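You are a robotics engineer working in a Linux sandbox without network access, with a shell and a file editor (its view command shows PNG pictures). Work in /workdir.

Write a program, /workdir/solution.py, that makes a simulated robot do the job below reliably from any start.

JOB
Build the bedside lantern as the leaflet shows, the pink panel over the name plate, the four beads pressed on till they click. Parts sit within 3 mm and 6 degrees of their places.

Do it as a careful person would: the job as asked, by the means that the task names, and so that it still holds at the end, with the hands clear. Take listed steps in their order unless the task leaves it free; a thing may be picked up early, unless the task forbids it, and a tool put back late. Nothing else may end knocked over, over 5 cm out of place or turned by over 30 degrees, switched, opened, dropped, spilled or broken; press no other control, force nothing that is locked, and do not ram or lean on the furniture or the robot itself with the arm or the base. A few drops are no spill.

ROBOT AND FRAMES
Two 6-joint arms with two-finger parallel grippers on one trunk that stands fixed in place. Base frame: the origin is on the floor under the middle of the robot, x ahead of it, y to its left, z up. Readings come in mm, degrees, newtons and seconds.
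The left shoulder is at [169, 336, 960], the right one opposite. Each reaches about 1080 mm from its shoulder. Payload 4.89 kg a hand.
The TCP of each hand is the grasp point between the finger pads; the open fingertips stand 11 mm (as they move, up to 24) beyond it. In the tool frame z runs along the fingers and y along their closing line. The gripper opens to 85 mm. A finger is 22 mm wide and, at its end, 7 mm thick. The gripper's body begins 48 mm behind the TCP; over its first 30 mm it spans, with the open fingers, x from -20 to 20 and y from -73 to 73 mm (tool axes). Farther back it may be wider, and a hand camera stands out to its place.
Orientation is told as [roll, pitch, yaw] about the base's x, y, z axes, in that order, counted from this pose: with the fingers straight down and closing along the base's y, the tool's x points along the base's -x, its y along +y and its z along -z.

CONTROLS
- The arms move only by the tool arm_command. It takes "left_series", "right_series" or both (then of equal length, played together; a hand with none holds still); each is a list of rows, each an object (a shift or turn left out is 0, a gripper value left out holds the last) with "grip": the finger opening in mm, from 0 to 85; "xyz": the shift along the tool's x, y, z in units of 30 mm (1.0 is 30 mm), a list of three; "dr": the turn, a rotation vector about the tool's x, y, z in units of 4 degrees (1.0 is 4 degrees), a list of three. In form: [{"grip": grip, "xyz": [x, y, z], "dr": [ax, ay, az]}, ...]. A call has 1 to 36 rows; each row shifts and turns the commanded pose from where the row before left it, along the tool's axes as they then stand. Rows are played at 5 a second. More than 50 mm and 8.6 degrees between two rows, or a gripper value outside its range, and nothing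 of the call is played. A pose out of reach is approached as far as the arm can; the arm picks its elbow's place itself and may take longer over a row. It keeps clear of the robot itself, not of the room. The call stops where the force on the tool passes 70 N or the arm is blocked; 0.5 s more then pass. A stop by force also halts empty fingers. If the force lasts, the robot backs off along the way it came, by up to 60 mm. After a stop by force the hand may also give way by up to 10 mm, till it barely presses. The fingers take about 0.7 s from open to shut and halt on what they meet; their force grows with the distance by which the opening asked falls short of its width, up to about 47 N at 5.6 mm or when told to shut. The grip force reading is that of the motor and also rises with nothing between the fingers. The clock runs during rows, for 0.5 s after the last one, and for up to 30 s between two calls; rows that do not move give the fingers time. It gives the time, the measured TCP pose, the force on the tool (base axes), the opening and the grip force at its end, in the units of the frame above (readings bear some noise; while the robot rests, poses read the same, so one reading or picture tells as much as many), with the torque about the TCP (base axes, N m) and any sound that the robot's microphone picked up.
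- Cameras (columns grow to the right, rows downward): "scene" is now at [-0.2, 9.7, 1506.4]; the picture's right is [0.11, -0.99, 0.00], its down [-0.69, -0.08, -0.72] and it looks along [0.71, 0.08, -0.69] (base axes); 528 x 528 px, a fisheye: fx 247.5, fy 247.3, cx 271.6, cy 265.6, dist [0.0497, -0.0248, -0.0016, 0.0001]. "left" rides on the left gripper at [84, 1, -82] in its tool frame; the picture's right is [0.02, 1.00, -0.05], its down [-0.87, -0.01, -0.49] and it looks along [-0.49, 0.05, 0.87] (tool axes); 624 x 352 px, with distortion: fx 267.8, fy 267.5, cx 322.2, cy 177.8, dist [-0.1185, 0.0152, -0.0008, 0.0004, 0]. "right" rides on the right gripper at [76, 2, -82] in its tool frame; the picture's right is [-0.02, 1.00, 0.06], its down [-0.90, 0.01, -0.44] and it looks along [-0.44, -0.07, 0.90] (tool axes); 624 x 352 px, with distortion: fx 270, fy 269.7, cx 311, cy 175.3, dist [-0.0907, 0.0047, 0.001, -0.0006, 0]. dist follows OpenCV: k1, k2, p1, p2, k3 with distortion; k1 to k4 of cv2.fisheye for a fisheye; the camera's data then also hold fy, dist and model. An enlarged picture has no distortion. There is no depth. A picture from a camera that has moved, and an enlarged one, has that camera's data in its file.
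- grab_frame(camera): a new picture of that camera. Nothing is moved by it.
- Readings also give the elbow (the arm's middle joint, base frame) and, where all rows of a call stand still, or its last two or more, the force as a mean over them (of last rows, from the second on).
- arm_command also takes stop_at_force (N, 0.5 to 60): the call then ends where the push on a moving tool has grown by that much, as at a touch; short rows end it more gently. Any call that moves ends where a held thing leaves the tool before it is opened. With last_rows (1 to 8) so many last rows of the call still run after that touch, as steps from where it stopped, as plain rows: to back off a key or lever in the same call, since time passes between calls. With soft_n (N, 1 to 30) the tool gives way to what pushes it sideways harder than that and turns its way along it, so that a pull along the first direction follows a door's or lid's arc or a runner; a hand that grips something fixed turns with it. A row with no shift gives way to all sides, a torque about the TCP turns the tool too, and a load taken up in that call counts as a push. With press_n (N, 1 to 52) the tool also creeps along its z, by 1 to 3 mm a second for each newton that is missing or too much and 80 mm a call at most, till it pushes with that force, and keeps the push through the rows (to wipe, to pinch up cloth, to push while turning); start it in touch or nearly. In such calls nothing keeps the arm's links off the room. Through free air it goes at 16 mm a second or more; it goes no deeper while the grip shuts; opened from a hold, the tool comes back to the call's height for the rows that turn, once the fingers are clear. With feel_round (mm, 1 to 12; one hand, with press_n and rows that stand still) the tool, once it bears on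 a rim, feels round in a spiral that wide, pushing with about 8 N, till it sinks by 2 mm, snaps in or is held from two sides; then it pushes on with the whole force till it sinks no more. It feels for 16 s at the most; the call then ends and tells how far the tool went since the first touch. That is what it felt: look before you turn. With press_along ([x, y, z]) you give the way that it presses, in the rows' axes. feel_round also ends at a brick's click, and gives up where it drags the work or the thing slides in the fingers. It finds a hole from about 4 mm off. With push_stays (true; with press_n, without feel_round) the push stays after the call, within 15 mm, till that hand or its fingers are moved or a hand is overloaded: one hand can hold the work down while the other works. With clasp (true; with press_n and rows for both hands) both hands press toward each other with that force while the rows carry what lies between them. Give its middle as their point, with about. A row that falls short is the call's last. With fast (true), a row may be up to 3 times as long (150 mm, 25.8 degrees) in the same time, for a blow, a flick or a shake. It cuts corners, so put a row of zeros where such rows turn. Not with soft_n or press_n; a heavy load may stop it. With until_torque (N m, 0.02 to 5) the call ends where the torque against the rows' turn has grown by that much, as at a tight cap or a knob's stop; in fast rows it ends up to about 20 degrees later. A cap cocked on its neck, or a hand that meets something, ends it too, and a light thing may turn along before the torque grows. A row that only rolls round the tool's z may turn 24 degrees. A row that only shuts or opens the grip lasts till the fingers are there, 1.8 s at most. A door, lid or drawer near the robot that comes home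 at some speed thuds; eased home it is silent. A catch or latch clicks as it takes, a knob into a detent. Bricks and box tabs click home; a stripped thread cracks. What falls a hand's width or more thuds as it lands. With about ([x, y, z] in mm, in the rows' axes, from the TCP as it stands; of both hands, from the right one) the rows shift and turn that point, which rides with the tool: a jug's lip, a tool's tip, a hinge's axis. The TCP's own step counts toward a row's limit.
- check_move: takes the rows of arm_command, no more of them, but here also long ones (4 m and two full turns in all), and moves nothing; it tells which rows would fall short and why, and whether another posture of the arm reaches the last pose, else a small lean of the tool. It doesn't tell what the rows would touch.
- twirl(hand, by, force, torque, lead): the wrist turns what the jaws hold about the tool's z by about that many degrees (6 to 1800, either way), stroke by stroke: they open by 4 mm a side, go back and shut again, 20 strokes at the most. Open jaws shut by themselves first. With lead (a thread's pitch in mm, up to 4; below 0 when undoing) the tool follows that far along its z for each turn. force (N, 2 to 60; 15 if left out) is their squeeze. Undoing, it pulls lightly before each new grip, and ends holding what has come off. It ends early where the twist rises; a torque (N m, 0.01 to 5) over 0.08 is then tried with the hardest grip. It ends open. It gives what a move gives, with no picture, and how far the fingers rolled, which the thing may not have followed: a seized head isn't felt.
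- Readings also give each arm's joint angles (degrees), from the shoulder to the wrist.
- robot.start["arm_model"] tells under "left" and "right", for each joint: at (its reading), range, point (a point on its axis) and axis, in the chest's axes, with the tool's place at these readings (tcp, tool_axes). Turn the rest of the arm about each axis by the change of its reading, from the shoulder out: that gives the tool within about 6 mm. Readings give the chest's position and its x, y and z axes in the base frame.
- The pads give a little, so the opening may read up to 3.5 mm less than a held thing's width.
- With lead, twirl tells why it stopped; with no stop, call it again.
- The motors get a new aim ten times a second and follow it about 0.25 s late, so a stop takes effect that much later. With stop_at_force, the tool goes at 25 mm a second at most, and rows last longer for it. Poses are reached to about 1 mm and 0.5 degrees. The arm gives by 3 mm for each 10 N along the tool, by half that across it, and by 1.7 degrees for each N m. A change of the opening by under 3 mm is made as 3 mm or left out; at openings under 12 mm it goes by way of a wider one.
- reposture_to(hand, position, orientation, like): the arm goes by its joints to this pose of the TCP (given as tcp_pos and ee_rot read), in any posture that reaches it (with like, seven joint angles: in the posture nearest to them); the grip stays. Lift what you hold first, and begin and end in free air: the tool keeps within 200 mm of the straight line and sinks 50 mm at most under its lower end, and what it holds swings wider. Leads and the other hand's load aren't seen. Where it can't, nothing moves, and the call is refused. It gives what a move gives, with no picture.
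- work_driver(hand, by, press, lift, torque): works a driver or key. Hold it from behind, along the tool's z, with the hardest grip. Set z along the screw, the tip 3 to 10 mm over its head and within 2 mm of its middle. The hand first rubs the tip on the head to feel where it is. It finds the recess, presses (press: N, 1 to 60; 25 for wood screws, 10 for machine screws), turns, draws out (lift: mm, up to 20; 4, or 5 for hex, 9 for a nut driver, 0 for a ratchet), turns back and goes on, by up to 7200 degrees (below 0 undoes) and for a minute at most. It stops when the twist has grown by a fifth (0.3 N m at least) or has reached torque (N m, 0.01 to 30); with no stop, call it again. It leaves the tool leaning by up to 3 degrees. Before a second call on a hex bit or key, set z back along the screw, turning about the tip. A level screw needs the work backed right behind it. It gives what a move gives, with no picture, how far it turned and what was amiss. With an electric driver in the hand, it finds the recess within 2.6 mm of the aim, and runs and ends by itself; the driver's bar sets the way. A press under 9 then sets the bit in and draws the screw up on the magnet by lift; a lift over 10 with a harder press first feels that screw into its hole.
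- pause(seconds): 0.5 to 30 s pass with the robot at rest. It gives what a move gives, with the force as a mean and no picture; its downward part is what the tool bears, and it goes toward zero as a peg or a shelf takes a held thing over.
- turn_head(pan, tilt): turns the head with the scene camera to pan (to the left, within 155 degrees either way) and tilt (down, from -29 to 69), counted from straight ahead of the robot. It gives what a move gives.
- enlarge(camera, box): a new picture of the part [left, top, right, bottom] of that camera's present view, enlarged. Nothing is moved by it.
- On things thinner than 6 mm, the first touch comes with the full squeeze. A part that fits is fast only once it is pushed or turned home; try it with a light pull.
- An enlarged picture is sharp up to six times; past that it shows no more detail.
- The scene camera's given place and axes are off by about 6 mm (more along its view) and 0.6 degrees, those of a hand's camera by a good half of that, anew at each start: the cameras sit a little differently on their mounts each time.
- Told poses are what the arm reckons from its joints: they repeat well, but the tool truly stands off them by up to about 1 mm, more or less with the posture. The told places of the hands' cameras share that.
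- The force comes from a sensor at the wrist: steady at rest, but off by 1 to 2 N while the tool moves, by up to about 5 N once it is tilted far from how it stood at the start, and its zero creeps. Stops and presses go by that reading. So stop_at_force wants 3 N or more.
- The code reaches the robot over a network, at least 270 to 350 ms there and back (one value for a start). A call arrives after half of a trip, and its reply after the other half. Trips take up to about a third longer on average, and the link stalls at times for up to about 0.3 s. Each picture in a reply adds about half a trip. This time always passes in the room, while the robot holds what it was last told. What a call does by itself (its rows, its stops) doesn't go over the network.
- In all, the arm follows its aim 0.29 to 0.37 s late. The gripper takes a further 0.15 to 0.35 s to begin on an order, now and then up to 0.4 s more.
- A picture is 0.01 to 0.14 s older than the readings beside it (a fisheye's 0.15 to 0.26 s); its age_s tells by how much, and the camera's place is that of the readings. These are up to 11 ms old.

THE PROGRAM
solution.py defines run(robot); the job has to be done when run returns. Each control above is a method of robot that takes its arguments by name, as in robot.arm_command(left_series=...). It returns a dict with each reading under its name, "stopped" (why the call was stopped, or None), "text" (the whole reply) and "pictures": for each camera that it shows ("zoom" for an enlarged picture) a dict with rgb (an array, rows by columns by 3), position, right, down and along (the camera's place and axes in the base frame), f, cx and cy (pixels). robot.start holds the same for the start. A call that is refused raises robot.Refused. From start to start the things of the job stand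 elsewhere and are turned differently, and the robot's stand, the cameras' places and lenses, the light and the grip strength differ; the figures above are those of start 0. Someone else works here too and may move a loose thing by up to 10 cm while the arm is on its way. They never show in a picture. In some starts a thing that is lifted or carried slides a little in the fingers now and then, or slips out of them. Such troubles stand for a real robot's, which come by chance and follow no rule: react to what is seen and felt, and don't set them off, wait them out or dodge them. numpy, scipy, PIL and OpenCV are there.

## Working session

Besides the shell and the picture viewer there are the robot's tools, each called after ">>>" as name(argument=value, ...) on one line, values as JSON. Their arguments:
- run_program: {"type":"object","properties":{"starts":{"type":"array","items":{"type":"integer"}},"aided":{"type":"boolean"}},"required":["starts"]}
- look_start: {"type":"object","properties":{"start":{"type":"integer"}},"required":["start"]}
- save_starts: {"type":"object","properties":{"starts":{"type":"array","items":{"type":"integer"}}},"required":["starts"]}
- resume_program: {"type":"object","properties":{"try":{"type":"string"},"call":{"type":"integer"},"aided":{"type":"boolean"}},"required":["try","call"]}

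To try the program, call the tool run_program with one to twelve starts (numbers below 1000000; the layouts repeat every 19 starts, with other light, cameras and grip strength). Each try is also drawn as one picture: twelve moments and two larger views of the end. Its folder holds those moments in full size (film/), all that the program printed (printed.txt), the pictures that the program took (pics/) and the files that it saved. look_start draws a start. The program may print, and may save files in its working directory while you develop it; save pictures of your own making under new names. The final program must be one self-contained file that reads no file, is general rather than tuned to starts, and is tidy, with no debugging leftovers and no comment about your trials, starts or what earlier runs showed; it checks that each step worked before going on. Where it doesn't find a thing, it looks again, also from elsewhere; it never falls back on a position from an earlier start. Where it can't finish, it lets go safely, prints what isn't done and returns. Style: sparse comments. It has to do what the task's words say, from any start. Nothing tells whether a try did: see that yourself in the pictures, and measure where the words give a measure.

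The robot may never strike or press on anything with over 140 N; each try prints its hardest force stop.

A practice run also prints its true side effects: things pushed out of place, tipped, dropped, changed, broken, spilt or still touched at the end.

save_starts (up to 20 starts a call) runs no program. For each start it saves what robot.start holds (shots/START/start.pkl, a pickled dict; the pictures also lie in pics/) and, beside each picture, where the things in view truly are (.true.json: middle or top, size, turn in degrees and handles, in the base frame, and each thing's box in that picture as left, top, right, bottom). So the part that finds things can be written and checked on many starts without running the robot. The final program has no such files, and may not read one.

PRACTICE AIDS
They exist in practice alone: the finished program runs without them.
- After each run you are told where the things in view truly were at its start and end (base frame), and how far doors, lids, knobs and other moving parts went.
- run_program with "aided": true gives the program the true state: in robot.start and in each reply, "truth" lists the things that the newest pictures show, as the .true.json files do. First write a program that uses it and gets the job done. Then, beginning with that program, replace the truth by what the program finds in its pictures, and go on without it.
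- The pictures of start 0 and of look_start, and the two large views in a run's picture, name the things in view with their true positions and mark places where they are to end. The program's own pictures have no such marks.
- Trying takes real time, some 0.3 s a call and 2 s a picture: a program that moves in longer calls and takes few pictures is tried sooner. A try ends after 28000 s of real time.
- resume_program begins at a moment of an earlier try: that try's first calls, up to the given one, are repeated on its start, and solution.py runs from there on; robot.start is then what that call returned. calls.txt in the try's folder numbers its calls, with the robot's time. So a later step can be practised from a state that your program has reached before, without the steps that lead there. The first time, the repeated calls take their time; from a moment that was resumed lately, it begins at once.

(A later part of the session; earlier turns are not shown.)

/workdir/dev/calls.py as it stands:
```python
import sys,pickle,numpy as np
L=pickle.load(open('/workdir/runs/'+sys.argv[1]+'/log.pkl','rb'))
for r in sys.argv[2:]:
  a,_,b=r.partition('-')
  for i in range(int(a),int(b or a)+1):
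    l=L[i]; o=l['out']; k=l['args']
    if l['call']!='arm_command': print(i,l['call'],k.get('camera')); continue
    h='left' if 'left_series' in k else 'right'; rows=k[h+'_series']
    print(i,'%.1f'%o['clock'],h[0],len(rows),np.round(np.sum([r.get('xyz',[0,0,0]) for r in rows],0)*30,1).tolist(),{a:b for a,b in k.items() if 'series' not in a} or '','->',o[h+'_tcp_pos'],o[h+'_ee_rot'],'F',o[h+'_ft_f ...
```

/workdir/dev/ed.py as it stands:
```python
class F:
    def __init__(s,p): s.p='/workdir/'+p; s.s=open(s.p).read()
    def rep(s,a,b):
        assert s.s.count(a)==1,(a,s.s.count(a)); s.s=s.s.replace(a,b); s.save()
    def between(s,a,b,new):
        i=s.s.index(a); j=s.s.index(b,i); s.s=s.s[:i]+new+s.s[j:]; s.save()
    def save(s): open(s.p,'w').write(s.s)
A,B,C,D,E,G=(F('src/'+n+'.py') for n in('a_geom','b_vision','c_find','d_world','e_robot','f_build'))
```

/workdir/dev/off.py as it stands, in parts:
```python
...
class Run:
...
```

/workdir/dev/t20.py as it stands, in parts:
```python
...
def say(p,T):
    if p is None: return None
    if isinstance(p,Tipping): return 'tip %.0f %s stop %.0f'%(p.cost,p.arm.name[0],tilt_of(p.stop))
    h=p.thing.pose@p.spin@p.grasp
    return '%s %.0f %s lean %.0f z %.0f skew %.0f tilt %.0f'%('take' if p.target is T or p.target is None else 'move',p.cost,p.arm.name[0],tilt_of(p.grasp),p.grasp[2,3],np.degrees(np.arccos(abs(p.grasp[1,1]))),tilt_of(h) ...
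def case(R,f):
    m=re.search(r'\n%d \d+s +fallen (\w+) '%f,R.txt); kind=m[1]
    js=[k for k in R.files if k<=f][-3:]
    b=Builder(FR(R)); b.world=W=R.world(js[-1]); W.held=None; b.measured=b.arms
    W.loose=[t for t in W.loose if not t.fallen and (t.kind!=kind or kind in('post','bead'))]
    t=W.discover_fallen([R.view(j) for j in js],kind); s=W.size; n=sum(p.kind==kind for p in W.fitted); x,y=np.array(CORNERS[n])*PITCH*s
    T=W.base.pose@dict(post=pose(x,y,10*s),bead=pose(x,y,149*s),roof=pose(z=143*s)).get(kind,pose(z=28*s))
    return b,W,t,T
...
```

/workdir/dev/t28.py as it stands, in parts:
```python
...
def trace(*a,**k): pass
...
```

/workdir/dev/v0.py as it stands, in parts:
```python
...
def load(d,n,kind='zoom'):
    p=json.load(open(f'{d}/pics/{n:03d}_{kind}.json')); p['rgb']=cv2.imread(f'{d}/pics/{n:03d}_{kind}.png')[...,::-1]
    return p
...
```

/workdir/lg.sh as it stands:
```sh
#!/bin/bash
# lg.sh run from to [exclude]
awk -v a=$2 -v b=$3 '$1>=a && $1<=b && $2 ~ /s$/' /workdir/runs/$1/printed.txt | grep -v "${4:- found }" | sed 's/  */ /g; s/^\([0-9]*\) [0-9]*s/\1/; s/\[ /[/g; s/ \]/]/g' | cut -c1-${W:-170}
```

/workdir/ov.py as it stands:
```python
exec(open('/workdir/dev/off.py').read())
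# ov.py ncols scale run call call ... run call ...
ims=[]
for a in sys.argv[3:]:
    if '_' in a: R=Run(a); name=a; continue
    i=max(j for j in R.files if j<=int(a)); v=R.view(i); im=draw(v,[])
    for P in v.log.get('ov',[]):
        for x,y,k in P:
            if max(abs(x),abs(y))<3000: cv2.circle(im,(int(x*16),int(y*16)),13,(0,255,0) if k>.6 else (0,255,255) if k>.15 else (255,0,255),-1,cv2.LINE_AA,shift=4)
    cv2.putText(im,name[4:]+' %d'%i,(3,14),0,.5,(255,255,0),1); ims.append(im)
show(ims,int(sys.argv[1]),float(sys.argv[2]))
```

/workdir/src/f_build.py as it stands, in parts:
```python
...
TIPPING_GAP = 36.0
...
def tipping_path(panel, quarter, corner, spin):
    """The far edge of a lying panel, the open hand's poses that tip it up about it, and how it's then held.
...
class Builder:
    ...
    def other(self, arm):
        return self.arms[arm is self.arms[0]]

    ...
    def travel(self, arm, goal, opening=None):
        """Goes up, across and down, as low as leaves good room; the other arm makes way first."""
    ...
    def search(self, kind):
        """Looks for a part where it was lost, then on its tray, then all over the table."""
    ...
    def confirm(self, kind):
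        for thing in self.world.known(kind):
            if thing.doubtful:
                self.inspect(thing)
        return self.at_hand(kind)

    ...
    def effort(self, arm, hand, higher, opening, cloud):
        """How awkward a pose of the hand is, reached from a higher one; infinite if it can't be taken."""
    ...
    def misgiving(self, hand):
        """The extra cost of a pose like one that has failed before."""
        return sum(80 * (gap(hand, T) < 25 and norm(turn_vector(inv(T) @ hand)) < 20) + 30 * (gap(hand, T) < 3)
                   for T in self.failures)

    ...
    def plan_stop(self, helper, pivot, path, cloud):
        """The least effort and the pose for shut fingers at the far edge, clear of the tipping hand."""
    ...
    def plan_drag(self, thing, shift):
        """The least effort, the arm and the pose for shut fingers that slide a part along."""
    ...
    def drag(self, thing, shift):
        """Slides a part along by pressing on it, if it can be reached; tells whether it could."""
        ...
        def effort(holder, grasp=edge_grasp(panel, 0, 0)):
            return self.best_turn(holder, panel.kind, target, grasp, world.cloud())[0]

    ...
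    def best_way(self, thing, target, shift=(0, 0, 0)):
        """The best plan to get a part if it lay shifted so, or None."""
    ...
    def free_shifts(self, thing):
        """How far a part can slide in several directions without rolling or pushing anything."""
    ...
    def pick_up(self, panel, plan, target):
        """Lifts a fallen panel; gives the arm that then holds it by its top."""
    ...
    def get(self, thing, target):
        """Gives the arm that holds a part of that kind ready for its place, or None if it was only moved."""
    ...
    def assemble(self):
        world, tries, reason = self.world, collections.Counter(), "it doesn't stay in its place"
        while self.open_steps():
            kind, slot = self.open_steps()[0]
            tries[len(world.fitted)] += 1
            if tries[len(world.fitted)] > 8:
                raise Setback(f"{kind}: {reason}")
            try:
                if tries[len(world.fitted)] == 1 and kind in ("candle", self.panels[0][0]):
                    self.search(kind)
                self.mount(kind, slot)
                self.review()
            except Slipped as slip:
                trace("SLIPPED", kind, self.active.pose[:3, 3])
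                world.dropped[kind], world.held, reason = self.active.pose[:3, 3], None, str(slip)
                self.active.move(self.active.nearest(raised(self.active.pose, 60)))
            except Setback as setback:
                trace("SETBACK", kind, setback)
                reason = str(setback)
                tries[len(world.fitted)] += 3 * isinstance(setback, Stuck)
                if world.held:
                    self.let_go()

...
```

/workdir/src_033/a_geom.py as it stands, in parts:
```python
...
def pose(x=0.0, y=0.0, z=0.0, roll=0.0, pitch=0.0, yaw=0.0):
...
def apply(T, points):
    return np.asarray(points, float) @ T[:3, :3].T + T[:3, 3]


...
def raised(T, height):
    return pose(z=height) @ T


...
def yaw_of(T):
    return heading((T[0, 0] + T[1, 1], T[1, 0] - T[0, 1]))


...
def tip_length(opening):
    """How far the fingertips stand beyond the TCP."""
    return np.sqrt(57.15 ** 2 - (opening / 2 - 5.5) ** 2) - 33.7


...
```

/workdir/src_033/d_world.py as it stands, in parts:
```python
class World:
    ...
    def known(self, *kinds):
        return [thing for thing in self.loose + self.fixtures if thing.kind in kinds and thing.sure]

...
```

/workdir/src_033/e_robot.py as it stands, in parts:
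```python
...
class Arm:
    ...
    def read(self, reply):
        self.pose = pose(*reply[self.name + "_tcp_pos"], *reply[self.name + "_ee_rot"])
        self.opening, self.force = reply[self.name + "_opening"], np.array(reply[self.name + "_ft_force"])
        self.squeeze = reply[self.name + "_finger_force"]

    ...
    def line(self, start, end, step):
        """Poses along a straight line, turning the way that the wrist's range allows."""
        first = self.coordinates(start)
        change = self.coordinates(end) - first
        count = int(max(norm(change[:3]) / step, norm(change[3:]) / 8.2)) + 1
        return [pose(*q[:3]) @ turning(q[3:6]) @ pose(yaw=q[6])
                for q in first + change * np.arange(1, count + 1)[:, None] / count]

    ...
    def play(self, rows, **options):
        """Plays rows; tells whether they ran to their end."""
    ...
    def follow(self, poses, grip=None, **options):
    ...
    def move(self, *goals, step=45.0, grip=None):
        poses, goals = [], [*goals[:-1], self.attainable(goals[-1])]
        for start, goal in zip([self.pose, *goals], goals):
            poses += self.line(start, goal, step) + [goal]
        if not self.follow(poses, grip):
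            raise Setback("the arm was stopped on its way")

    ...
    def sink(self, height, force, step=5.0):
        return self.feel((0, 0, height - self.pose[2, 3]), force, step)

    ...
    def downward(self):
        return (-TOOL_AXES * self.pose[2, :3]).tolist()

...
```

```bash
cd /workdir && python3 dev/t20.py 033_start315:206 | head; grep -c . /tmp/before.txt /tmp/after.txt; tail -2 /tmp/after.txt | cut -c1-200; cat build.sh; cat dev/mkres.py | head -40
```

```text
033_start315 206 blue [115. 313.  15.] tilt 3 tip 336 l stop 37 2.7s | 5 shifts (array([12., 38.]), 'take 103 l lean 90 z 52 skew 48 tilt 45', 'drag 5') clear -1.4 9s
/tmp/before.txt:42
/tmp/after.txt:42
029_start124 483 pink [-117.   60.    1.] tilt 0 tip 336 r stop 40 5.9s | 8 shifts (array([-32., -51.]), 'tip 59 l stop 24', 'drag 2') clear 3.1 48s
029_start131 225 green [ 65. 203.  62.] tilt 78 take 404 l lean 68 z 67 skew 48 tilt 59 6.0s | 4 shifts (array([17., 11.]), 'take 88 l lean 22 z 123 skew 22 tilt 10', 'drag 27') clear 0.4 24s
#!/bin/bash
cd /workdir
if [ "$1" = final ]; then cat src/[a-y]_*.py | grep -v '^\s*trace(' > solution.py; else cat src/[a-y]_*.py dev/z_dev.py > solution.py; fi
if [ "$1" = drop ]; then (echo "DROP=$2; SKIP=$3"; cat dev/y_drop.py) >> solution.py; fi
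python3 -m py_compile solution.py && wc -l solution.py
# mkres.py RUN CALL KIND [extra file]: a solution.py that restores the planner's state at that call and fits one part
exec(open('/workdir/dev/off.py').read())
import base64
R=Run(sys.argv[1]); i=max(j for j in R.files if j<=int(sys.argv[2])); kind=sys.argv[3]
cams={R.L[j]['args']['camera']:R.L[j]['cam'] for j in sorted(R.files)}
pan=eval(re.findall(r'leaflet \(.*?, (\(\(.*\)\))\)',R.txt)[-1])
spot=np.array([m for m in re.findall(r'\n(\d+) \d+s +fallen .*?array\(\[(.*?)\]',R.txt) if int(m[0])<=i][-1][1].split(','),float)
blob=base64.b64encode(pickle.dumps((R.L[0]['out'],cams,R.L[i]['world'],pan,kind,spot))).decode()
os.system('./build.sh >/dev/null')
open('solution.py','a').write('''
import base64
def _run(robot):
    start, cams, w, pan, kind, spot = pickle.loads(base64.b64decode(%r))
    now = robot.pause(seconds=0.5); robot.start = dict(start, pictures={c: dict(p, rgb=np.zeros((528, 528, 3) if c == 'scene' else (352, 624, 3))) for c, p in start['pictures'].items()})
    LOG[0]['out'] = start; b = Builder(robot); b.measured, b.panels = list(b.arms), pan; trace('leaflet', (0, pan))
    for a in b.arms: a.read(now); a.camera.correction, a.camera.gains, a.camera.hue_shift = cams[a.name]
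    def T(d):
        t = Thing(d['kind'], d['size'], d['pose'], d['slot']); t.sure, t.fallen, t.seated = d['sure'], d['fallen'], True; return t
    b.world = W = World(T(w['base'])); W.level = w['level']; b.steps = steps_of(W.size, pan); b.active = b.arms[0]
    for n in ('fitted', 'loose', 'fixtures'): setattr(W, n, [T(d) for d in w[n] if not (d['fallen'] and d['kind'] == kind)])
    for p in W.fitted: p.slot = next(s[1] for s in b.steps if s[0] == p.kind and gap(s[1], p.slot) < 1)
    b.steps = [next(s for s in b.open_steps() if s[0] == kind)]; W.dropped[kind] = spot
    try: b.assemble()
    finally: b.let_go(); trace('END', b.undone())
'''%blob+(open(sys.argv[4]).read() if len(sys.argv)>4 else ''))
```

```bash
cd /workdir && python3 dev/mkres.py 033_start315 206 blue && sed -n '200,210p' runs/033_start315/calls.txt | cut -c1-150
```

```text
200 442.3 s enlarge
201 450.8 s arm_command
202 451.1 s enlarge
203 455.9 s arm_command
204 456.2 s enlarge
205 462.6 s arm_command
206 462.9 s enlarge
207 474.3 s arm_command
208 481.5 s arm_command
209 486.7 s arm_command
210 492.4 s arm_command
```

>>> resume_program(try="033_start315", call=206)

```text
start 315: the program ran to its end; ended at 838 s after 95 calls; force stops 0; side effects: none; picture: runs/034_start315/film.png
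truly, at the start (base frame, mm): lantern base middle [768.0, -180.0, 766.0], turned -114.0 degrees; battery candle middle [692.0, -462.0, 784.0], turned 163.0 degrees; corner post middle [529.0, -502.0, 827.0], turned -88.0 degrees; corner post middle [527.0, -453.0, 827.0], turned -88.0 degrees; corner post middle [526.0, -405.0, 827.0], turned -88.0 degrees; corner post middle [524.0, -357.0, 827.0], turned -88.0 degrees; yellow lantern panel middle [623.0, 80.0, 808.0], turned 81.0 degrees; pink lantern panel middle [638.0, 178.0, 808.0], turned 81.0 degrees; blue lantern panel middle [683.0, 171.0, 808.0], turned 81.0 degrees; green lantern panel middle [667.0, 74.0, 808.0], turned 81.0 degrees; lantern roof middle [758.0, 121.0, 768.0], turned 170.0 degrees; roof bead middle [643.0, -503.0, 762.0], turned -45.0 degrees; roof bead middle [633.0, -456.0, 762.0], turned -7.0 degrees; roof bead middle [680.0, -515.0, 762.0], turned -97.0 degrees; roof bead middle [581.0, -451.0, 762.0], turned 34.0 degrees; lantern post tray middle [605.0, -427.0, 762.0], turned 92.0 degrees
truly, at the end (base frame, mm): lantern base middle [636.0, -141.0, 766.0], turned -118.0 degrees; battery candle middle [636.0, -141.0, 807.0], turned -134.0 degrees; corner post middle [576.0, -160.0, 829.0], turned 153.0 degrees; corner post middle [618.0, -81.0, 829.0], turned 63.0 degrees; corner post middle [655.0, -201.0, 829.0], turned -27.0 degrees; corner post middle [696.0, -122.0, 829.0], turned -118.0 degrees; yellow lantern panel middle [624.0, 80.0, 808.0], turned 81.0 degrees; pink lantern panel middle [640.0, 178.0, 808.0], turned 81.0 degrees; blue lantern panel middle [752.0, 173.0, 765.0], turned 87.0 degrees; green lantern panel middle [668.0, 73.0, 808.0], turned 81.0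 degrees; lantern roof middle [758.0, 120.0, 768.0], turned 170.0 degrees; roof bead middle [644.0, -503.0, 762.0], turned -45.0 degrees; roof bead middle [634.0, -456.0, 762.0], turned -7.0 degrees; roof bead middle [680.0, -514.0, 762.0], turned -97.0 degrees; roof bead middle [581.0, -451.0, 762.0], turned 34.0 degrees; pink pyjama shorts middle [613.0, -699.0, 783.0], its own corners (two of the hem, then the upper outer ends) [[596.0, -742.0, 751.0], [725.0, -754.0, 751.0], [741.0, -651.0, 755.0], [599.0, -602.0, 752.0]], the middle of its top edge [691.0, -691.0, 751.0], 18% lying open









































































































































































































































































































































































































































































































































































































































































































































































































































































































































































































































































































































































































































































































































































































































































































































































































































































































































































































































































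




































































































































































































































































13 DRAG [11.55 38.3   0.  ] left cost 5 0; 24 DRAG [11.53 38.3   0.  ] left cost 6 0; 35 DRAG [11.52 38.31  0.  ] left cost 6 0; 46 DRAG [11.58 38.29  0.  ] left cost 6 0; 57 DRAG [11.57 38.29  0.  ] left cost 6 0; 68 DRAG [11.58 38.29  0.  ] left cost 6 0; 79 DRAG [11.52 38.3   0.  ] left cost 6 0; 90 DRAG [11.54 38.3   0.  ] left cost 5 0; 95 END ['blue panel not fitted']; CRASH Setback("blue: it doesn't stay in its place") cpu 138
```

```bash
cd /workdir && python3 dev/calls.py 034_start315 12-30 | cut -c1-260; W=200 ./lg.sh 034_start315 12 26; python3 - <<'EOF'
import pickle
L=pickle.load(open('/workdir/runs/034_start315/log.pkl','rb'))
for i in (15,16):
    print(i, {k:v for k,v in L[i]['args'].items() if 'series' not in k}); print(L[i]['out']['text'][:900])
EOF
```

```text
12 501.1 l 25 [-7.8, 56.4, 0.8]  -> [767.9, 251.0, 972.9] [0.1, -18.8, -99.5] F [0.1, -0.4, -0.1] op 85.3 
13 enlarge left
14 519.5 l 8 [-52.7, -6.9, 174.1]  -> [752.4, 172.4, 812.3] [0.1, 0.2, -89.8] F [-0.1, 0.2, 0.6] op 0.0 
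15 523.2 l 22 [-0.1, -0.1, 40.0] {'stop_at_force': 4} -> [752.9, 172.4, 790.9] [0.2, 0.2, -89.8] F [0.4, 0.3, 1.7] op 0.0 stopped in row 15 
16 526.0 l 9 [38.3, 11.7, 0.2] {'press_n': 4, 'press_along': [-0.003490651415223732, -0.0034906301489807763, 0.9999878153526974]} -> [764.1, 211.5, 787.9] [0.2, 0.2, -89.8] F [0.0, -0.2, 2.3] op 0.0 
17 527.6 l 3 [0.1, 0.1, -40.0]  -> [764.5, 211.2, 827.2] [0.1, 0.2, -89.8] F [0.2, -0.4, 0.0] op 0.0 
18 529.4 l 3 [0.1, 0.0, -20.0]  -> [764.3, 211.5, 847.3] [0.1, 0.2, -89.8] F [0.2, 0.0, 0.0] op 0.0 
19 533.0 l 13 [37.7, -40.8, -136.1]  -> [684.9, 222.7, 973.1] [0.1, -18.6, -5.9] F [0.3, 0.3, 0.3] op 85.3 
20 enlarge left
21 537.5 l 14 [-46.1, -53.7, -1.4]  -> [759.5, 204.2, 988.3] [-0.1, 0.0, 84.0] F [-0.2, 0.1, 0.0] op 85.3 
22 enlarge left
23 544.2 l 25 [-8.2, 56.4, 0.9]  -> [775.6, 291.2, 973.4] [0.1, -19.1, -95.8] F [0.4, -0.4, -0.1] op 85.3 
24 enlarge left
25 562.6 l 8 [-91.2, -16.0, 182.5]  -> [751.1, 173.8, 812.2] [0.0, 0.2, -90.3] F [0.0, 0.2, 0.8] op 0.0 
26 566.3 l 22 [-0.1, 0.0, 40.0] {'stop_at_force': 4} -> [751.6, 173.5, 790.7] [0.0, 0.1, -90.3] F [0.3, 0.5, 2.1] op 0.0 stopped in row 14 
27 569.3 l 10 [38.4, 11.3, 0.1] {'press_n': 4, 'press_along': [-0.0017453283658983088, -0.0, 0.9999984769132877]} -> [763.2, 212.4, 787.6] [0.0, 0.1, -90.3] F [0.3, 0.0, 2.5] op 0.0 
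28 570.9 l 3 [0.1, 0.0, -40.0]  -> [762.7, 212.4, 826.5] [0.0, 0.1, -90.3] F [0.2, 0.4, 0.0] op 0.0 
29 572.8 l 3 [0.1, 0.0, -40.0]  -> [762.9, 212.4, 866.6] [0.0, 0.1, -90.3] F [0.3, -0.2, -0.1] op 0.0 
30 576.5 l 13 [38.3, -42.3, -117.2]  -> [684.2, 223.8, 973.6] [-0.1, -18.9, -5.9] F [0.6, -0.1, 0.4] op 85.3 
13 fallen blue [0.98 0.98 0.97 0.97 0.97] (array([752. , 173.17, 765.7]), array([1. , -0.07, -0.01]))
13 DRAG [11.55 38.3 0.] left cost 5 0
24 fallen blue [0.95 0.95 0.95 0.95 0.95] (array([751.79, 173.13, 765.58]), array([-1. , 0.07, 0.01]))
24 DRAG [11.53 38.3 0.] left cost 6 0
15 {'stop_at_force': 4}
clock: 523.2
left_tcp_pos: [752.9, 172.4, 790.9]
left_ee_rot: [0.2, 0.2, -89.8]
left_ft_force: [0.4, 0.3, 1.7]
left_ft_torque: [-0.05, 0.04, 0.01]
left_opening: 0.0
left_finger_force: 50.8
left_joint angles: [9.3, 45.4, 0.0, 79.7, 125.3, 90.2, -80.6]
left_elbow: [357.9, 364.1, 1258.0]
right_tcp_pos: [399.7, -559.8, 1108.6]
right_ee_rot: [0.0, 0.0, -30.3]
right_ft_force: [0.3, 0.1, -1.0]
right_ft_torque: [-0.04, 0.09, 0.01]
right_opening: 32.4
right_finger_force: 0.1
right_joint angles: [-43.8, -20.7, 0.0, 111.7, 91.0, 90.0, -13.5]
right_elbow: [-43.1, -311.0, 1358.1]
left joints allow a turn about the tool's z of: [90.0, -250.0]
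chest position: [-0.0, 0.1, 960.0]
chest axes: [[1.0, 0.0, 0.0], [0.0, 1.0, 0.0], [0.0, 0.0, 1.0]]
head pan, tilt: [0.0, 45.1]
stopped in row 15 (left hand): the force on the tool changed by as much as was asked; the commanded pose now lies on the row's line, as 
16 {'press_n': 4, 'press_along': [-0.003490651415223732, -0.0034906301489807763, 0.9999878153526974]}
clock: 526.0
left_tcp_pos: [764.1, 211.5, 787.9]
left_ee_rot: [0.2, 0.2, -89.8]
left_ft_force: [0.0, -0.2, 2.3]
left_ft_torque: [0.01, 0.01, 0.0]
left_opening: 0.0
left_finger_force: 47.4
left_joint angles: [6.1, 45.5, 0.0, 80.1, 125.7, 90.2, -83.8]
left_elbow: [361.1, 381.0, 1258.1]
right_tcp_pos: [399.7, -559.8, 1108.6]
right_ee_rot: [0.0, 0.0, -30.3]
right_ft_force: [0.3, 0.1, -1.1]
right_ft_torque: [-0.02, 0.09, 0.01]
right_opening: 32.4
right_finger_force: 0.0
right_joint angles: [-43.8, -20.7, 0.0, 111.7, 91.0, 90.0, -13.5]
right_elbow: [-43.1, -311.0, 1358.1]
left joints allow a turn about the tool's z of: [90.0, -250.0]
chest position: [-0.1, 0.1, 960.0]
chest axes: [[1.0, 0.0, 0.0001], [0.0, 1.0, 0.0], [-0.0001, 0.0, 1.0]]
head pan, tilt: [0.0, 45.1]
```

```bash
cd /workdir && cat > dev/t39.py <<'EOF'
import sys
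__name__='x'
exec(open('/workdir/dev/t20.py').read())
R=Run('033_start315'); b,W,t,T=case(R,206)
tray=W.known('panel tray')[0]; roof=W.known('roof')[0]
print(W.size, apply(inv(tray.pose),t.points).round(1)); print('roof',apply(inv(tray.pose),roof.middle), yaw_of(inv(tray.pose)@roof.pose))
for s in b.free_shifts(t):
    p=b.best_way(t,T,s); print(s.round(), (inv(tray.pose)[:3,:3]@s).round(), say(p,T), '%.0f'%b.plan_drag(t,s)[0])
cloud=W.cloud(t)
for q in range(4):
  for c in (1,-1):
    for spin in (0,180):
      for arm in b.arms:
        pivot,path,ih=tipping_path(t,q,c,spin)
        cost=max(b.effort(arm,raised(T_,2),raised(T_,60),TIPPING_GAP,cloud) for T_ in path[1::6])
        if cost<np.inf: print(q,apply(inv(tray.pose),pivot[:3,3]).round(),c,spin,arm.name,'%.0f'%cost,'stop %.0f'%b.plan_stop(b.other(arm),pivot,path,cloud)[0])
EOF
python3 dev/t39.py | head -50
```

```text
0.9285429355433973 [[104.  -68.5  11.3]
 [ 96.   36.   11.9]
 [104.1 -68.5  14.1]
 [ 96.1  36.   14.7]
 [ 25.1 -74.5  16. ]
 [ 17.1  29.9  16.7]
 [ 25.2 -74.5  18.8]
 [ 17.2  29.9  19.5]]
roof [  9.96 -32.99  18.93] -2.132983043326481
[40. -3.  0.] [  3. -40.   0.] tip 122 l stop 39 5
[37. 15.  0.] [ 20. -35.   0.] take 115 l lean 90 z 52 skew 48 tilt 45 5
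[27. 29.  0.] [ 33. -22.   0.] take 104 l lean 90 z 52 skew 48 tilt 45 5
[12. 38.  0.] [40. -6.  0.] take 103 l lean 90 z 52 skew 48 tilt 45 5
[-3. 20.  0.] [19.  6.  0.] take 113 l lean 90 z 52 skew 48 tilt 45 5
0 [ 65. -71.  15.] -1 0 left 262 stop 28
1 [100. -16.  13.] 1 0 left 247 stop inf
2 [57. 33. 16.] 1 0 left 16 stop inf
3 [ 21. -22.  18.] 1 180 left 257 stop inf
3 [ 21. -22.  18.] -1 180 left 22 stop inf
```

```bash
cd /workdir && python3 - <<'EOF'
exec(open('dev/ed.py').read())
G.between('''        options = [(self.best_way(thing, target, shift), shift) for shift in self.free_shifts(thing)]
''','''    def pick_up(''','''        options = []
        for shift in self.free_shifts(thing):
            plan, toward = self.best_way(thing, target, shift), pose(*(thing.middle + 25 * shift / norm(shift)))
            if plan:
                options.append((plan.cost + norm(shift) / 4 + self.misgiving(toward) + 40, shift, toward))
        for total, shift, toward in sorted(options, key=lambda option: option[0])[:5]:
            if total < cost and self.drag(thing, shift):
                # This only counts against that direction if the part hasn't followed.
                self.failures.append(toward)
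                return True
        return False

''')
EOF
python3 dev/mkres.py 033_start315 206 blue
```

```text
(no output)
```

>>> resume_program(try="033_start315", call=206)

```text
start 315: the program ran to its end; ended at 854 s after 95 calls; force stops 0; side effects: none; picture: runs/035_start315/film.png
truly, at the start (base frame, mm): lantern base middle [768.0, -180.0, 766.0], turned -114.0 degrees; battery candle middle [692.0, -462.0, 784.0], turned 163.0 degrees; corner post middle [529.0, -502.0, 827.0], turned -88.0 degrees; corner post middle [527.0, -453.0, 827.0], turned -88.0 degrees; corner post middle [526.0, -405.0, 827.0], turned -88.0 degrees; corner post middle [524.0, -357.0, 827.0], turned -88.0 degrees; yellow lantern panel middle [623.0, 80.0, 808.0], turned 81.0 degrees; pink lantern panel middle [638.0, 178.0, 808.0], turned 81.0 degrees; blue lantern panel middle [683.0, 171.0, 808.0], turned 81.0 degrees; green lantern panel middle [667.0, 74.0, 808.0], turned 81.0 degrees; lantern roof middle [758.0, 121.0, 768.0], turned 170.0 degrees; roof bead middle [643.0, -503.0, 762.0], turned -45.0 degrees; roof bead middle [633.0, -456.0, 762.0], turned -7.0 degrees; roof bead middle [680.0, -515.0, 762.0], turned -97.0 degrees; roof bead middle [581.0, -451.0, 762.0], turned 34.0 degrees; lantern post tray middle [605.0, -427.0, 762.0], turned 92.0 degrees
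truly, at the end (base frame, mm): lantern base middle [636.0, -141.0, 766.0], turned -118.0 degrees; battery candle middle [636.0, -141.0, 807.0], turned -134.0 degrees; corner post middle [576.0, -160.0, 829.0], turned 153.0 degrees; corner post middle [618.0, -81.0, 829.0], turned 63.0 degrees; corner post middle [655.0, -201.0, 829.0], turned -27.0 degrees; corner post middle [696.0, -122.0, 829.0], turned -118.0 degrees; yellow lantern panel middle [625.0, 80.0, 808.0], turned 81.0 degrees; pink lantern panel middle [640.0, 178.0, 808.0], turned 81.0 degrees; blue lantern panel middle [752.0, 173.0, 765.0], turned 87.0 degrees; green lantern panel middle [669.0, 73.0, 808.0], turned 81.0 degrees; lantern roof middle [758.0, 120.0, 768.0], turned 170.0 degrees; roof bead middle [644.0, -503.0, 762.0], turned -45.0 degrees; roof bead middle [634.0, -456.0, 762.0], turned -7.0 degrees; roof bead middle [680.0, -514.0, 762.0], turned -97.0 degrees; roof bead middle [581.0, -451.0, 762.0], turned 34.0 degrees; pink pyjama shorts middle [613.0, -699.0, 783.0], its own corners (two of the hem, then the upper outer ends) [[596.0, -742.0, 751.0], [725.0, -754.0, 751.0], [741.0, -651.0, 755.0], [599.0, -602.0, 752.0]], the middle of its top edge [691.0, -691.0, 751.0], 18% lying open











































































































































































































































































































































































































































































































































































































































































































































































































































































































































































































































































































































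









































































































































































































































































































































































































































































































































































































































































































































































































































































































































































13 DRAG [11.54 38.3   0.  ] left cost 6 0; 24 DRAG [39.9  -2.76  0.  ] left cost 6 0; 34 DRAG [-3.12 19.76  0.  ] left cost 5 0; 45 DRAG [39.91 -2.68  0.  ] left cost 5 0; 55 DRAG [11.49 38.31  0.  ] left cost 7 0; 66 TIP UP left cost 336 37; 73 SETBACK blue the fingers met something; 80 DRAG [39.91 -2.67  0.  ] left cost 5 0; 90 DRAG [-4.03 24.67  0.  ] left cost 6 0; 95 END ['blue panel not fitted']; CRASH Setback('blue: the fingers met something') cpu 140
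```

```bash
cd /workdir && python3 dev/calls.py 035_start315 24-60 | grep -v enlarge | grep "stop_at\|press_n" | cut -c1-260 | sed "s/'press_along.*}//"; python3 ov.py 3 0.8 035_start315 9 11 13 30 32 34
```

```text
26 569.2 l 21 [-0.1, -0.2, 39.0] {'stop_at_force': 4} -> [753.1, 172.5, 790.9] [0.3, 0.1, -89.7] F [0.6, 0.1, 1.6] op 0.0 stopped in row 14 
27 572.2 l 10 [-3.0, 39.9, 0.2] {'press_n': 4,  -> [792.3, 170.8, 790.4] [0.3, 0.0, -89.8] F [-0.9, 0.1, 4.4] op 0.0 
36 614.4 l 21 [0.0, 0.1, 39.0] {'stop_at_force': 4} -> [752.0, 173.0, 790.9] [-0.1, 0.0, -90.3] F [0.7, 0.4, 1.4] op 0.0 stopped in row 14 
37 616.4 l 5 [19.7, -3.2, 0.0] {'press_n': 4,  -> [748.7, 192.9, 789.2] [-0.1, -0.1, -90.4] F [0.7, -0.2, 2.3] op 0.0 
47 657.9 l 21 [0.1, 0.2, 39.0] {'stop_at_force': 4} -> [752.7, 172.2, 790.8] [-0.3, -0.3, -90.0] F [0.4, 0.2, 1.1] op 0.0 stopped in row 14 
48 660.7 l 9 [-2.7, 39.9, -0.2] {'press_n': 4,  -> [792.5, 169.6, 790.4] [-0.2, -0.3, -90.0] F [-0.9, 0.5, 4.0] op 0.0 
57 698.7 l 22 [0.0, 0.2, 41.0] {'stop_at_force': 4} -> [752.1, 173.4, 790.8] [-0.3, 0.0, -89.9] F [0.4, -0.1, 1.5] op 0.0 stopped in row 14 
58 701.7 l 10 [38.3, 11.6, -0.1] {'press_n': 4,  -> [763.4, 212.0, 787.7] [-0.3, 0.0, -89.9] F [0.7, 0.2, 2.7] op 0.0 
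```

View /workdir/m.jpg

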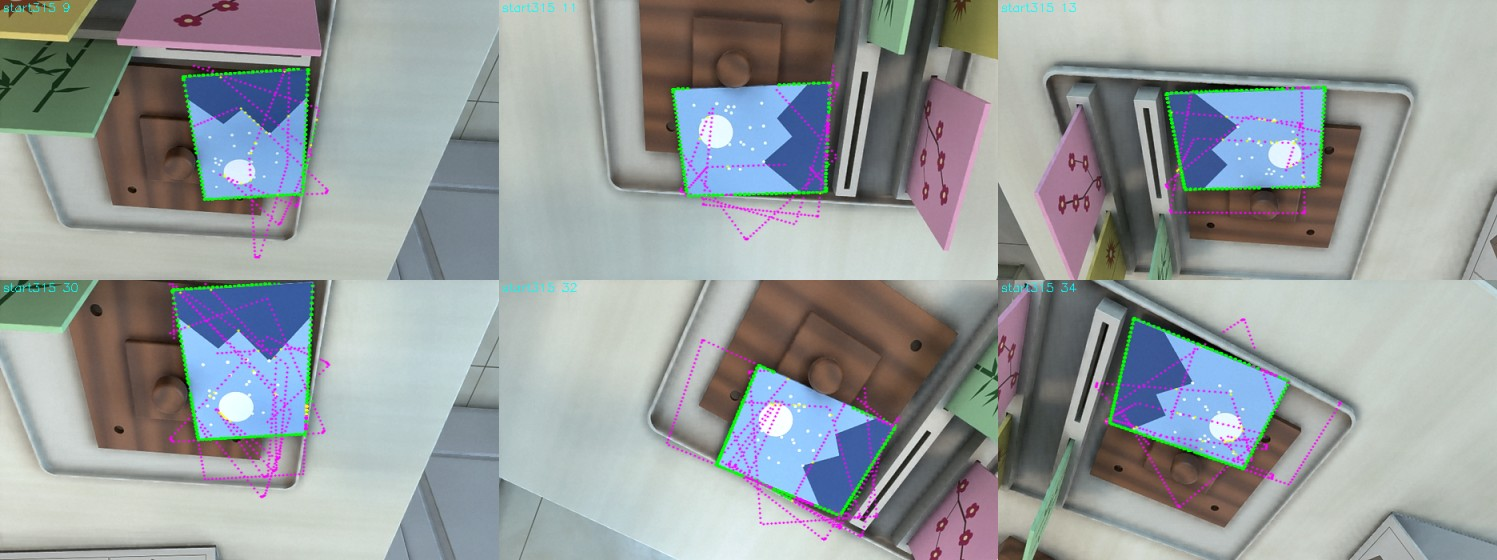

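```bash
cd /workdir && for r in $(grep -l "DRAG" runs/0[23]*/printed.txt | grep -v "03[45]_"); do echo "== $r"; grep -a "^[0-9]* [0-9]*s .*\(DRAG\|fallen\)" $r | sed 's/\[[0-9. ]*\] (array//; s/, array.*//' | grep -B1 -A1 DRAG | cut -c1-110; done | head -90
```

```text
== runs/024_start96/printed.txt
31 494s   fallen green ([583.65, -25.61, 734.85])
31 494s DRAG [-54.95  -2.43   0.  ] left cost 0 0
41 552s   fallen green ([530.43, -28.11, 735.91])
== runs/026_start115/printed.txt
194 485s   fallen green ([578.59, -24.8 , 735.39])
194 485s DRAG [-52.16  17.43   0.  ] left cost 0 0
205 545s   fallen green ([527.44,  -6.9 , 735.86])
== runs/026_start128/printed.txt
176 400s   fallen blue ([692.14, -37.99, 753.8 ])
176 400s DRAG [-16.64 -11.09   0.  ] right cost 0 0
187 457s   fallen blue ([675.46, -49.53, 754.45])
--
365 966s   fallen pink ([805.17,  84.1 , 748.76])
365 966s DRAG [  0.34 -70.     0.  ] left cost 1 0
376 1026s   fallen pink ([805.66,  15.21, 749.12])
== runs/026_start130/printed.txt
242 654s   fallen green ([743.74,  14.8 , 738.09])
242 654s DRAG [-37.63 -59.03   0.  ] left cost 0 0
253 714s   fallen green ([708.99, -43.15, 738.28])
== runs/029_start124/printed.txt
192 426s   fallen blue ([660.49, 253.46, 741.97])
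192 426s DRAG [39.03 -8.75  0.  ] left cost 14 15
203 478s   fallen blue ([691.68, 246.94, 741.05])
203 478s DRAG [39.14  8.24  0.  ] left cost 2 0
214 522s   fallen blue ([730.43, 256.62, 740.4 ])
--
483 1240s   fallen pink ([540.74, 174.74, 732.31])
483 1240s DRAG [-38.32 -23.59   0.  ] right cost 2 15
495 1312s   fallen pink ([501.96, 151.16, 732.77])
== runs/029_start131/printed.txt
225 537s   fallen green ([692.43, 128.24, 811.44])
225 537s DRAG [16.69 11.02  0.  ] left cost 27 15
236 596s   fallen green ([692.53, 128.41, 811.68])
236 596s DRAG [16.78 10.88  0.  ] left cost 27 30
247 654s   fallen green ([690.6 , 128.76, 811.45])
247 654s DRAG [24.86 16.79  0.  ] left cost 27 15
258 716s   fallen green ([690.73, 128.39, 812.  ])
258 716s DRAG [ 33.15 -11.22   0.  ] left cost 26 0
269 774s   fallen green ([690.96, 128.79, 814.21])
269 774s DRAG [ 31.51 -15.24   0.  ] left cost 26 0
280 835s   fallen green ([690.85, 129.08, 812.16])
280 835s DRAG [  8.59 -23.48   0.  ] left cost 27 15
291 896s   fallen green ([690.37, 128.57, 811.43])
291 896s DRAG [  8.29 -23.59   0.  ] left cost 27 15
312 983s   fallen yellow ([668.92,  15.32, 805.92])
== runs/029_start132/printed.txt
179 436s   fallen blue ([732.65, 239.83, 751.42])
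179 436s DRAG [18.52 -7.55  0.  ] left cost 1 0
190 493s   fallen blue ([749.45, 232.71, 751.68])
== runs/029_start135/printed.txt
470 1222s   fallen pink ([687.2 , 282.62, 738.35])
470 1222s DRAG [-68.98 -11.88   0.  ] left cost 2 15
481 1283s   fallen pink ([631.23, 283.43, 738.03])
481 1283s DRAG [-69.73   6.13   0.  ] left cost 1 0
492 1344s   fallen pink ([579.41, 292.55, 737.94])
== runs/030_start115/printed.txt
219 534s   fallen blue ([752.35,  21.96, 736.03])
219 534s DRAG [22.43 66.31  0.  ] right cost 2 0
232 612s   fallen blue ([775.78,  70.5 , 735.76])
```

```bash
cd /workdir && cat > dev/x_drag.py <<'EOF'

def _assemble(self):
    W = self.world; self.search('blue'); arm = self.arms[0]
    for press, shift, lean in ((12, (25, -2, 0), 0), (8, (25, -2, 0), 30)):
        t = W.known('blue')[0]; top = t.middle + (0, 0, 1.5); shift = np.array(shift, float)
        hand = pose(*top, pitch=lean, yaw=90) @ pose(z=tip_length(0) + lean / 8 + 2, yaw=-90 if lean else -180)
        self.travel(arm, raised(hand, 20), 0); arm.sink(hand[2, 3] - 20, 4, 2)
        arm.play([{}] * 5, press_n=press, press_along=arm.downward())
        arm.follow(arm.line(arm.pose, pose(*shift) @ arm.pose, 3), press_n=press, press_along=arm.downward())
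        f = arm.force; arm.move(raised(arm.pose, 40)); t.doubtful = True; before = t.middle; self.confirm('blue')
        trace('EXP', press, lean, f, W.known('blue')[0].middle - before)
Builder.assemble = _assemble
EOF
python3 dev/mkres.py 033_start315 206 blue dev/x_drag.py
```

```text
(no output)
```

>>> resume_program(try="033_start315", call=206)

```text
start 315: the program ran to its end; ended at 576 s after 37 calls; force stops 0; side effects: none; picture: runs/036_start315/film.png
truly, at the start (base frame, mm): lantern base middle [768.0, -180.0, 766.0], turned -114.0 degrees; battery candle middle [692.0, -462.0, 784.0], turned 163.0 degrees; corner post middle [529.0, -502.0, 827.0], turned -88.0 degrees; corner post middle [527.0, -453.0, 827.0], turned -88.0 degrees; corner post middle [526.0, -405.0, 827.0], turned -88.0 degrees; corner post middle [524.0, -357.0, 827.0], turned -88.0 degrees; yellow lantern panel middle [623.0, 80.0, 808.0], turned 81.0 degrees; pink lantern panel middle [638.0, 178.0, 808.0], turned 81.0 degrees; blue lantern panel middle [683.0, 171.0, 808.0], turned 81.0 degrees; green lantern panel middle [667.0, 74.0, 808.0], turned 81.0 degrees; lantern roof middle [758.0, 121.0, 768.0], turned 170.0 degrees; roof bead middle [643.0, -503.0, 762.0], turned -45.0 degrees; roof bead middle [633.0, -456.0, 762.0], turned -7.0 degrees; roof bead middle [680.0, -515.0, 762.0], turned -97.0 degrees; roof bead middle [581.0, -451.0, 762.0], turned 34.0 degrees; lantern post tray middle [605.0, -427.0, 762.0], turned 92.0 degrees
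truly, at the end (base frame, mm): lantern base middle [636.0, -141.0, 766.0], turned -118.0 degrees; battery candle middle [636.0, -141.0, 807.0], turned -134.0 degrees; corner post middle [576.0, -160.0, 829.0], turned 153.0 degrees; corner post middle [618.0, -81.0, 829.0], turned 63.0 degrees; corner post middle [655.0, -201.0, 829.0], turned -27.0 degrees; corner post middle [696.0, -122.0, 829.0], turned -118.0 degrees; yellow lantern panel middle [624.0, 80.0, 808.0], turned 81.0 degrees; pink lantern panel middle [640.0, 178.0, 808.0], turned 81.0 degrees; blue lantern panel middle [756.0, 172.0, 765.0], turned 88.0 degrees; green lantern panel middle [668.0, 73.0, 808.0], turned 81.0 degrees; lantern roof middle [759.0, 120.0, 768.0], turned 170.0 degrees; roof bead middle [644.0, -503.0, 762.0], turned -45.0 degrees; roof bead middle [634.0, -456.0, 762.0], turned -7.0 degrees; roof bead middle [680.0, -514.0, 762.0], turned -97.0 degrees; roof bead middle [581.0, -451.0, 762.0], turned 34.0 degrees; pink pyjama shorts middle [613.0, -699.0, 783.0], its own corners (two of the hem, then the upper outer ends) [[596.0, -742.0, 751.0], [725.0, -754.0, 751.0], [741.0, -651.0, 755.0], [599.0, -602.0, 752.0]], the middle of its top edge [691.0, -691.0, 751.0], 18% lying open











































































































































































































































































































































































































































































































































































































































































































































































































































































































































































































































































































































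












































































































































































































































































































































































































































































































































































































































































































































































































































































































































































































































































































































































































































































































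24 EXP 12 0 [-2.7  0.3 11.2] [ 0.37 -0.46 -0.16]; 36 EXP 8 30 [-2.5  0.1  8.3] [ 3.5  -0.39  0.48]; 37 END ['blue panel not fitted'] cpu 20
```

```bash
cd /workdir && python3 - <<'EOF'
import pickle,glob,numpy as np
for d in "024_start96 026_start115 026_start128 026_start130 029_start124 029_start132 029_start135 030_start115 035_start315".split():
    L=pickle.load(open('runs/%s/log.pkl'%d,'rb'))
    for i,l in enumerate(L):
        if l['args'].get('press_n')==4:
            h='left' if 'left_series' in l['args'] else 'right'
            f=np.array(l['out'][h+'_ft_force'])-np.array(L[i+1]['out'][h+'_ft_force'])
            print(d,i,f.round(1),'%.2f'%(np.hypot(*f[:2])/f[2]))
EOF
```

```text
024_start96 34 [ 1.6 -0.1  4.5] 0.36
026_start115 197 [1.  0.4 3.9] 0.28
026_start128 179 [0.5 0.7 3. ] 0.29
026_start128 368 [0.1 0.9 3.8] 0.24
026_start130 245 [1.9 2.4 4.5] 0.68
029_start124 195 [-1.1  1.1  2.8] 0.56
029_start124 206 [-1.8 -0.6  5.1] 0.37
029_start124 487 [0.7 0.7 3.6] 0.27
029_start132 182 [-1.8  1.   5. ] 0.41
029_start135 473 [ 1.4 -0.1  3.1] 0.45
029_start135 484 [2.5 0.  3.9] 0.64
030_start115 224 [ 0.6 -1.1  3.2] 0.39
035_start315 16 [-0.2  0.   2.2] 0.09
035_start315 27 [-0.7 -0.1  4.7] 0.15
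035_start315 37 [0.3 0.2 2.3] 0.16
035_start315 48 [-1.1  0.5  4. ] 0.30
035_start315 58 [0.4 0.2 2.7] 0.17
035_start315 83 [-0.5  0.2  4.1] 0.13
035_start315 93 [ 0.3 -0.5  1.6] 0.36
```

```bash
cd /workdir && python3 - <<'EOF'
exec(open('dev/ed.py').read())
G.rep('''"it doesn't stay in its place"''','''"it can't be brought to its place"''')
EOF
./build.sh
```

```text
2221 solution.py
```

>>> run_program(starts=[330,331,332,333,334,335,336,337,338,339,340,341])

```text
start 330: the program ran to its end; ended at 782 s after 344 calls; force stops 0; side effects: none; picture: runs/037_start330/film.png
truly, at the start (base frame, mm): lantern base middle [600.0, -84.0, 753.0], turned 13.0 degrees; battery candle middle [626.0, -374.0, 774.0], turned -14.0 degrees; corner post middle [496.0, -431.0, 824.0], turned -97.0 degrees; corner post middle [502.0, -375.0, 824.0], turned -97.0 degrees; corner post middle [509.0, -319.0, 824.0], turned -97.0 degrees; corner post middle [515.0, -263.0, 824.0], turned -97.0 degrees; yellow lantern panel middle [543.0, 183.0, 802.0], turned 80.0 degrees; pink lantern panel middle [563.0, 295.0, 802.0], turned 80.0 degrees; blue lantern panel middle [492.0, 192.0, 802.0], turned 80.0 degrees; green lantern panel middle [512.0, 305.0, 802.0], turned 80.0 degrees; lantern roof middle [668.0, 219.0, 756.0], turned 163.0 degrees; roof bead middle [643.0, -287.0, 749.0], turned 130.0 degrees; roof bead middle [554.0, -311.0, 749.0], turned 100.0 degrees; roof bead middle [709.0, -269.0, 749.0], turned -60.0 degrees; roof bead middle [680.0, -385.0, 749.0], turned 157.0 degrees; lantern panel tray middle [613.0, 228.0, 747.0], turned 80.0 degrees
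truly, at the end (base frame, mm): lantern base middle [600.0, -84.0, 753.0], turned 13.0 degrees; battery candle middle [600.0, -84.0, 800.0], turned -1.0 degrees; corner post middle [538.0, -45.0, 827.0], turned 103.0 degrees; corner post middle [561.0, -146.0, 827.0], turned 103.0 degrees; corner post middle [662.0, -123.0, 827.0], turned -78.0 degrees; yellow lantern panel middle [651.0, -73.0, 826.0], turned 103.0 degrees; pink lantern panel middle [612.0, -135.0, 826.0], turned 13.0 degrees; blue lantern panel middle [589.0, -33.0, 826.0], turned -167.0 degrees; green lantern panel middle [550.0, -96.0, 826.0], turned -78.0 degrees; lantern roof middle [600.0, -85.0, 906.0], turned 103.0 degrees; roof bead middle [561.0, -146.0, 906.0], turned 134.0 degrees; roof bead middle [639.0, -22.0, 906.0], turned 128.0 degrees; roof bead middle [538.0, -45.0, 906.0], turned -137.0 degrees; roof bead middle [662.0, -123.0, 906.0], turned -175.0 degrees; pink pyjama shorts middle [572.0, -618.0, 768.0], its own corners (two of the hem, then the upper outer ends) [[558.0, -662.0, 736.0], [687.0, -665.0, 736.0], [696.0, -561.0, 740.0], [550.0, -522.0, 737.0]], the middle of its top edge [649.0, -604.0, 736.0], 18% lying open









































































































































































































































































































































































































































































































































































































































































































































































































































































































































































































































































































































































































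



























































































































































































































































































































































































































































































































































































































































































































































































































































































































































































































































































































































































































































































































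274 SETBACK bead it isn't where it was seen; 344 END [] cpu 59

start 331: the program ran to its end; ended at 724 s after 336 calls; force stops 0; side effects: none; picture: runs/037_start331/film.png
truly, at the start (base frame, mm): lantern base middle [744.0, -17.0, 749.0], turned 72.0 degrees; battery candle middle [611.0, 300.0, 767.0], turned -153.0 degrees; corner post middle [708.0, 306.0, 810.0], turned 74.0 degrees; corner post middle [695.0, 259.0, 810.0], turned 75.0 degrees; corner post middle [682.0, 212.0, 810.0], turned 75.0 degrees; corner post middle [669.0, 164.0, 810.0], turned 75.0 degrees; yellow lantern panel middle [750.0, -199.0, 791.0], turned -90.0 degrees; pink lantern panel middle [704.0, -299.0, 791.0], turned -90.0 degrees; blue lantern panel middle [704.0, -199.0, 791.0], turned -90.0 degrees; green lantern panel middle [749.0, -299.0, 791.0], turned -90.0 degrees; lantern roof middle [618.0, -247.0, 751.0], turned -91.0 degrees; roof bead middle [622.0, 159.0, 745.0], turned -180.0 degrees; roof bead middle [641.0, 213.0, 745.0], turned -5.0 degrees; roof bead middle [661.0, 248.0, 745.0], turned 65.0 degrees; roof bead middle [534.0, 323.0, 745.0], turned -66.0 degrees; lantern post tray middle [611.0, 256.0, 744.0], turned -105.0 degrees
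truly, at the end (base frame, mm): lantern base middle [744.0, -17.0, 749.0], turned 72.0 degrees; battery candle middle [745.0, -17.0, 790.0], turned -171.0 degrees; corner post middle [687.0, -46.0, 813.0], turned -18.0 degrees; corner post middle [715.0, 40.0, 813.0], turned 72.0 degrees; corner post middle [773.0, -74.0, 813.0], turned -108.0 degrees; corner post middle [801.0, 12.0, 813.0], turned 162.0 degrees; yellow lantern panel middle [759.0, 25.0, 812.0], turned 161.0 degrees; blue lantern panel middle [701.0, -3.0, 812.0], turned -108.0 degrees; green lantern panel middle [730.0, -60.0, 812.0], turned -18.0 degrees; lantern roof middle [744.0, -18.0, 882.0], turned -108.0 degrees; roof bead middle [801.0, 12.0, 882.0], turned 88.0 degrees; roof bead middle [687.0, -46.0, 882.0], turned 5.0 degrees; roof bead middle [773.0, -74.0, 882.0], turned 16.0 degrees; roof bead middle [715.0, 40.0, 882.0], turned -85.0 degrees
















































































































































































































































































































































































































































































































































































































































































































































































































































































































































































































































































































































































































































































































































































































































































































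

































































































































































































































































































































































































































































































































































































































































































































































































































































































































































































































































336 END [] cpu 58

start 332: the program ran to its end; ended at 832 s after 375 calls; force stops 0; side effects: none; picture: runs/037_start332/film.png
truly, at the start (base frame, mm): lantern base middle [611.0, 19.0, 766.0], turned 33.0 degrees; battery candle middle [556.0, 276.0, 785.0], turned 121.0 degrees; corner post middle [714.0, 337.0, 827.0], turned 94.0 degrees; corner post middle [717.0, 288.0, 827.0], turned 94.0 degrees; corner post middle [720.0, 240.0, 827.0], turned 94.0 degrees; corner post middle [724.0, 191.0, 827.0], turned 94.0 degrees; yellow lantern panel middle [630.0, -185.0, 809.0], turned -84.0 degrees; pink lantern panel middle [684.0, -279.0, 809.0], turned -84.0 degrees; green lantern panel middle [639.0, -284.0, 809.0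], turned -84.0 degrees; blue lantern panel middle [674.0, -180.0, 809.0], turned -84.0 degrees; lantern roof middle [541.0, -243.0, 769.0], turned -89.0 degrees; roof bead middle [678.0, 289.0, 762.0], turned 12.0 degrees; roof bead middle [632.0, 324.0, 762.0], turned 167.0 degrees; roof bead middle [557.0, 336.0, 762.0], turned -162.0 degrees; roof bead middle [657.0, 176.0, 762.0], turned 113.0 degrees; lantern panel tray middle [583.0, -239.0, 761.0], turned -84.0 degrees
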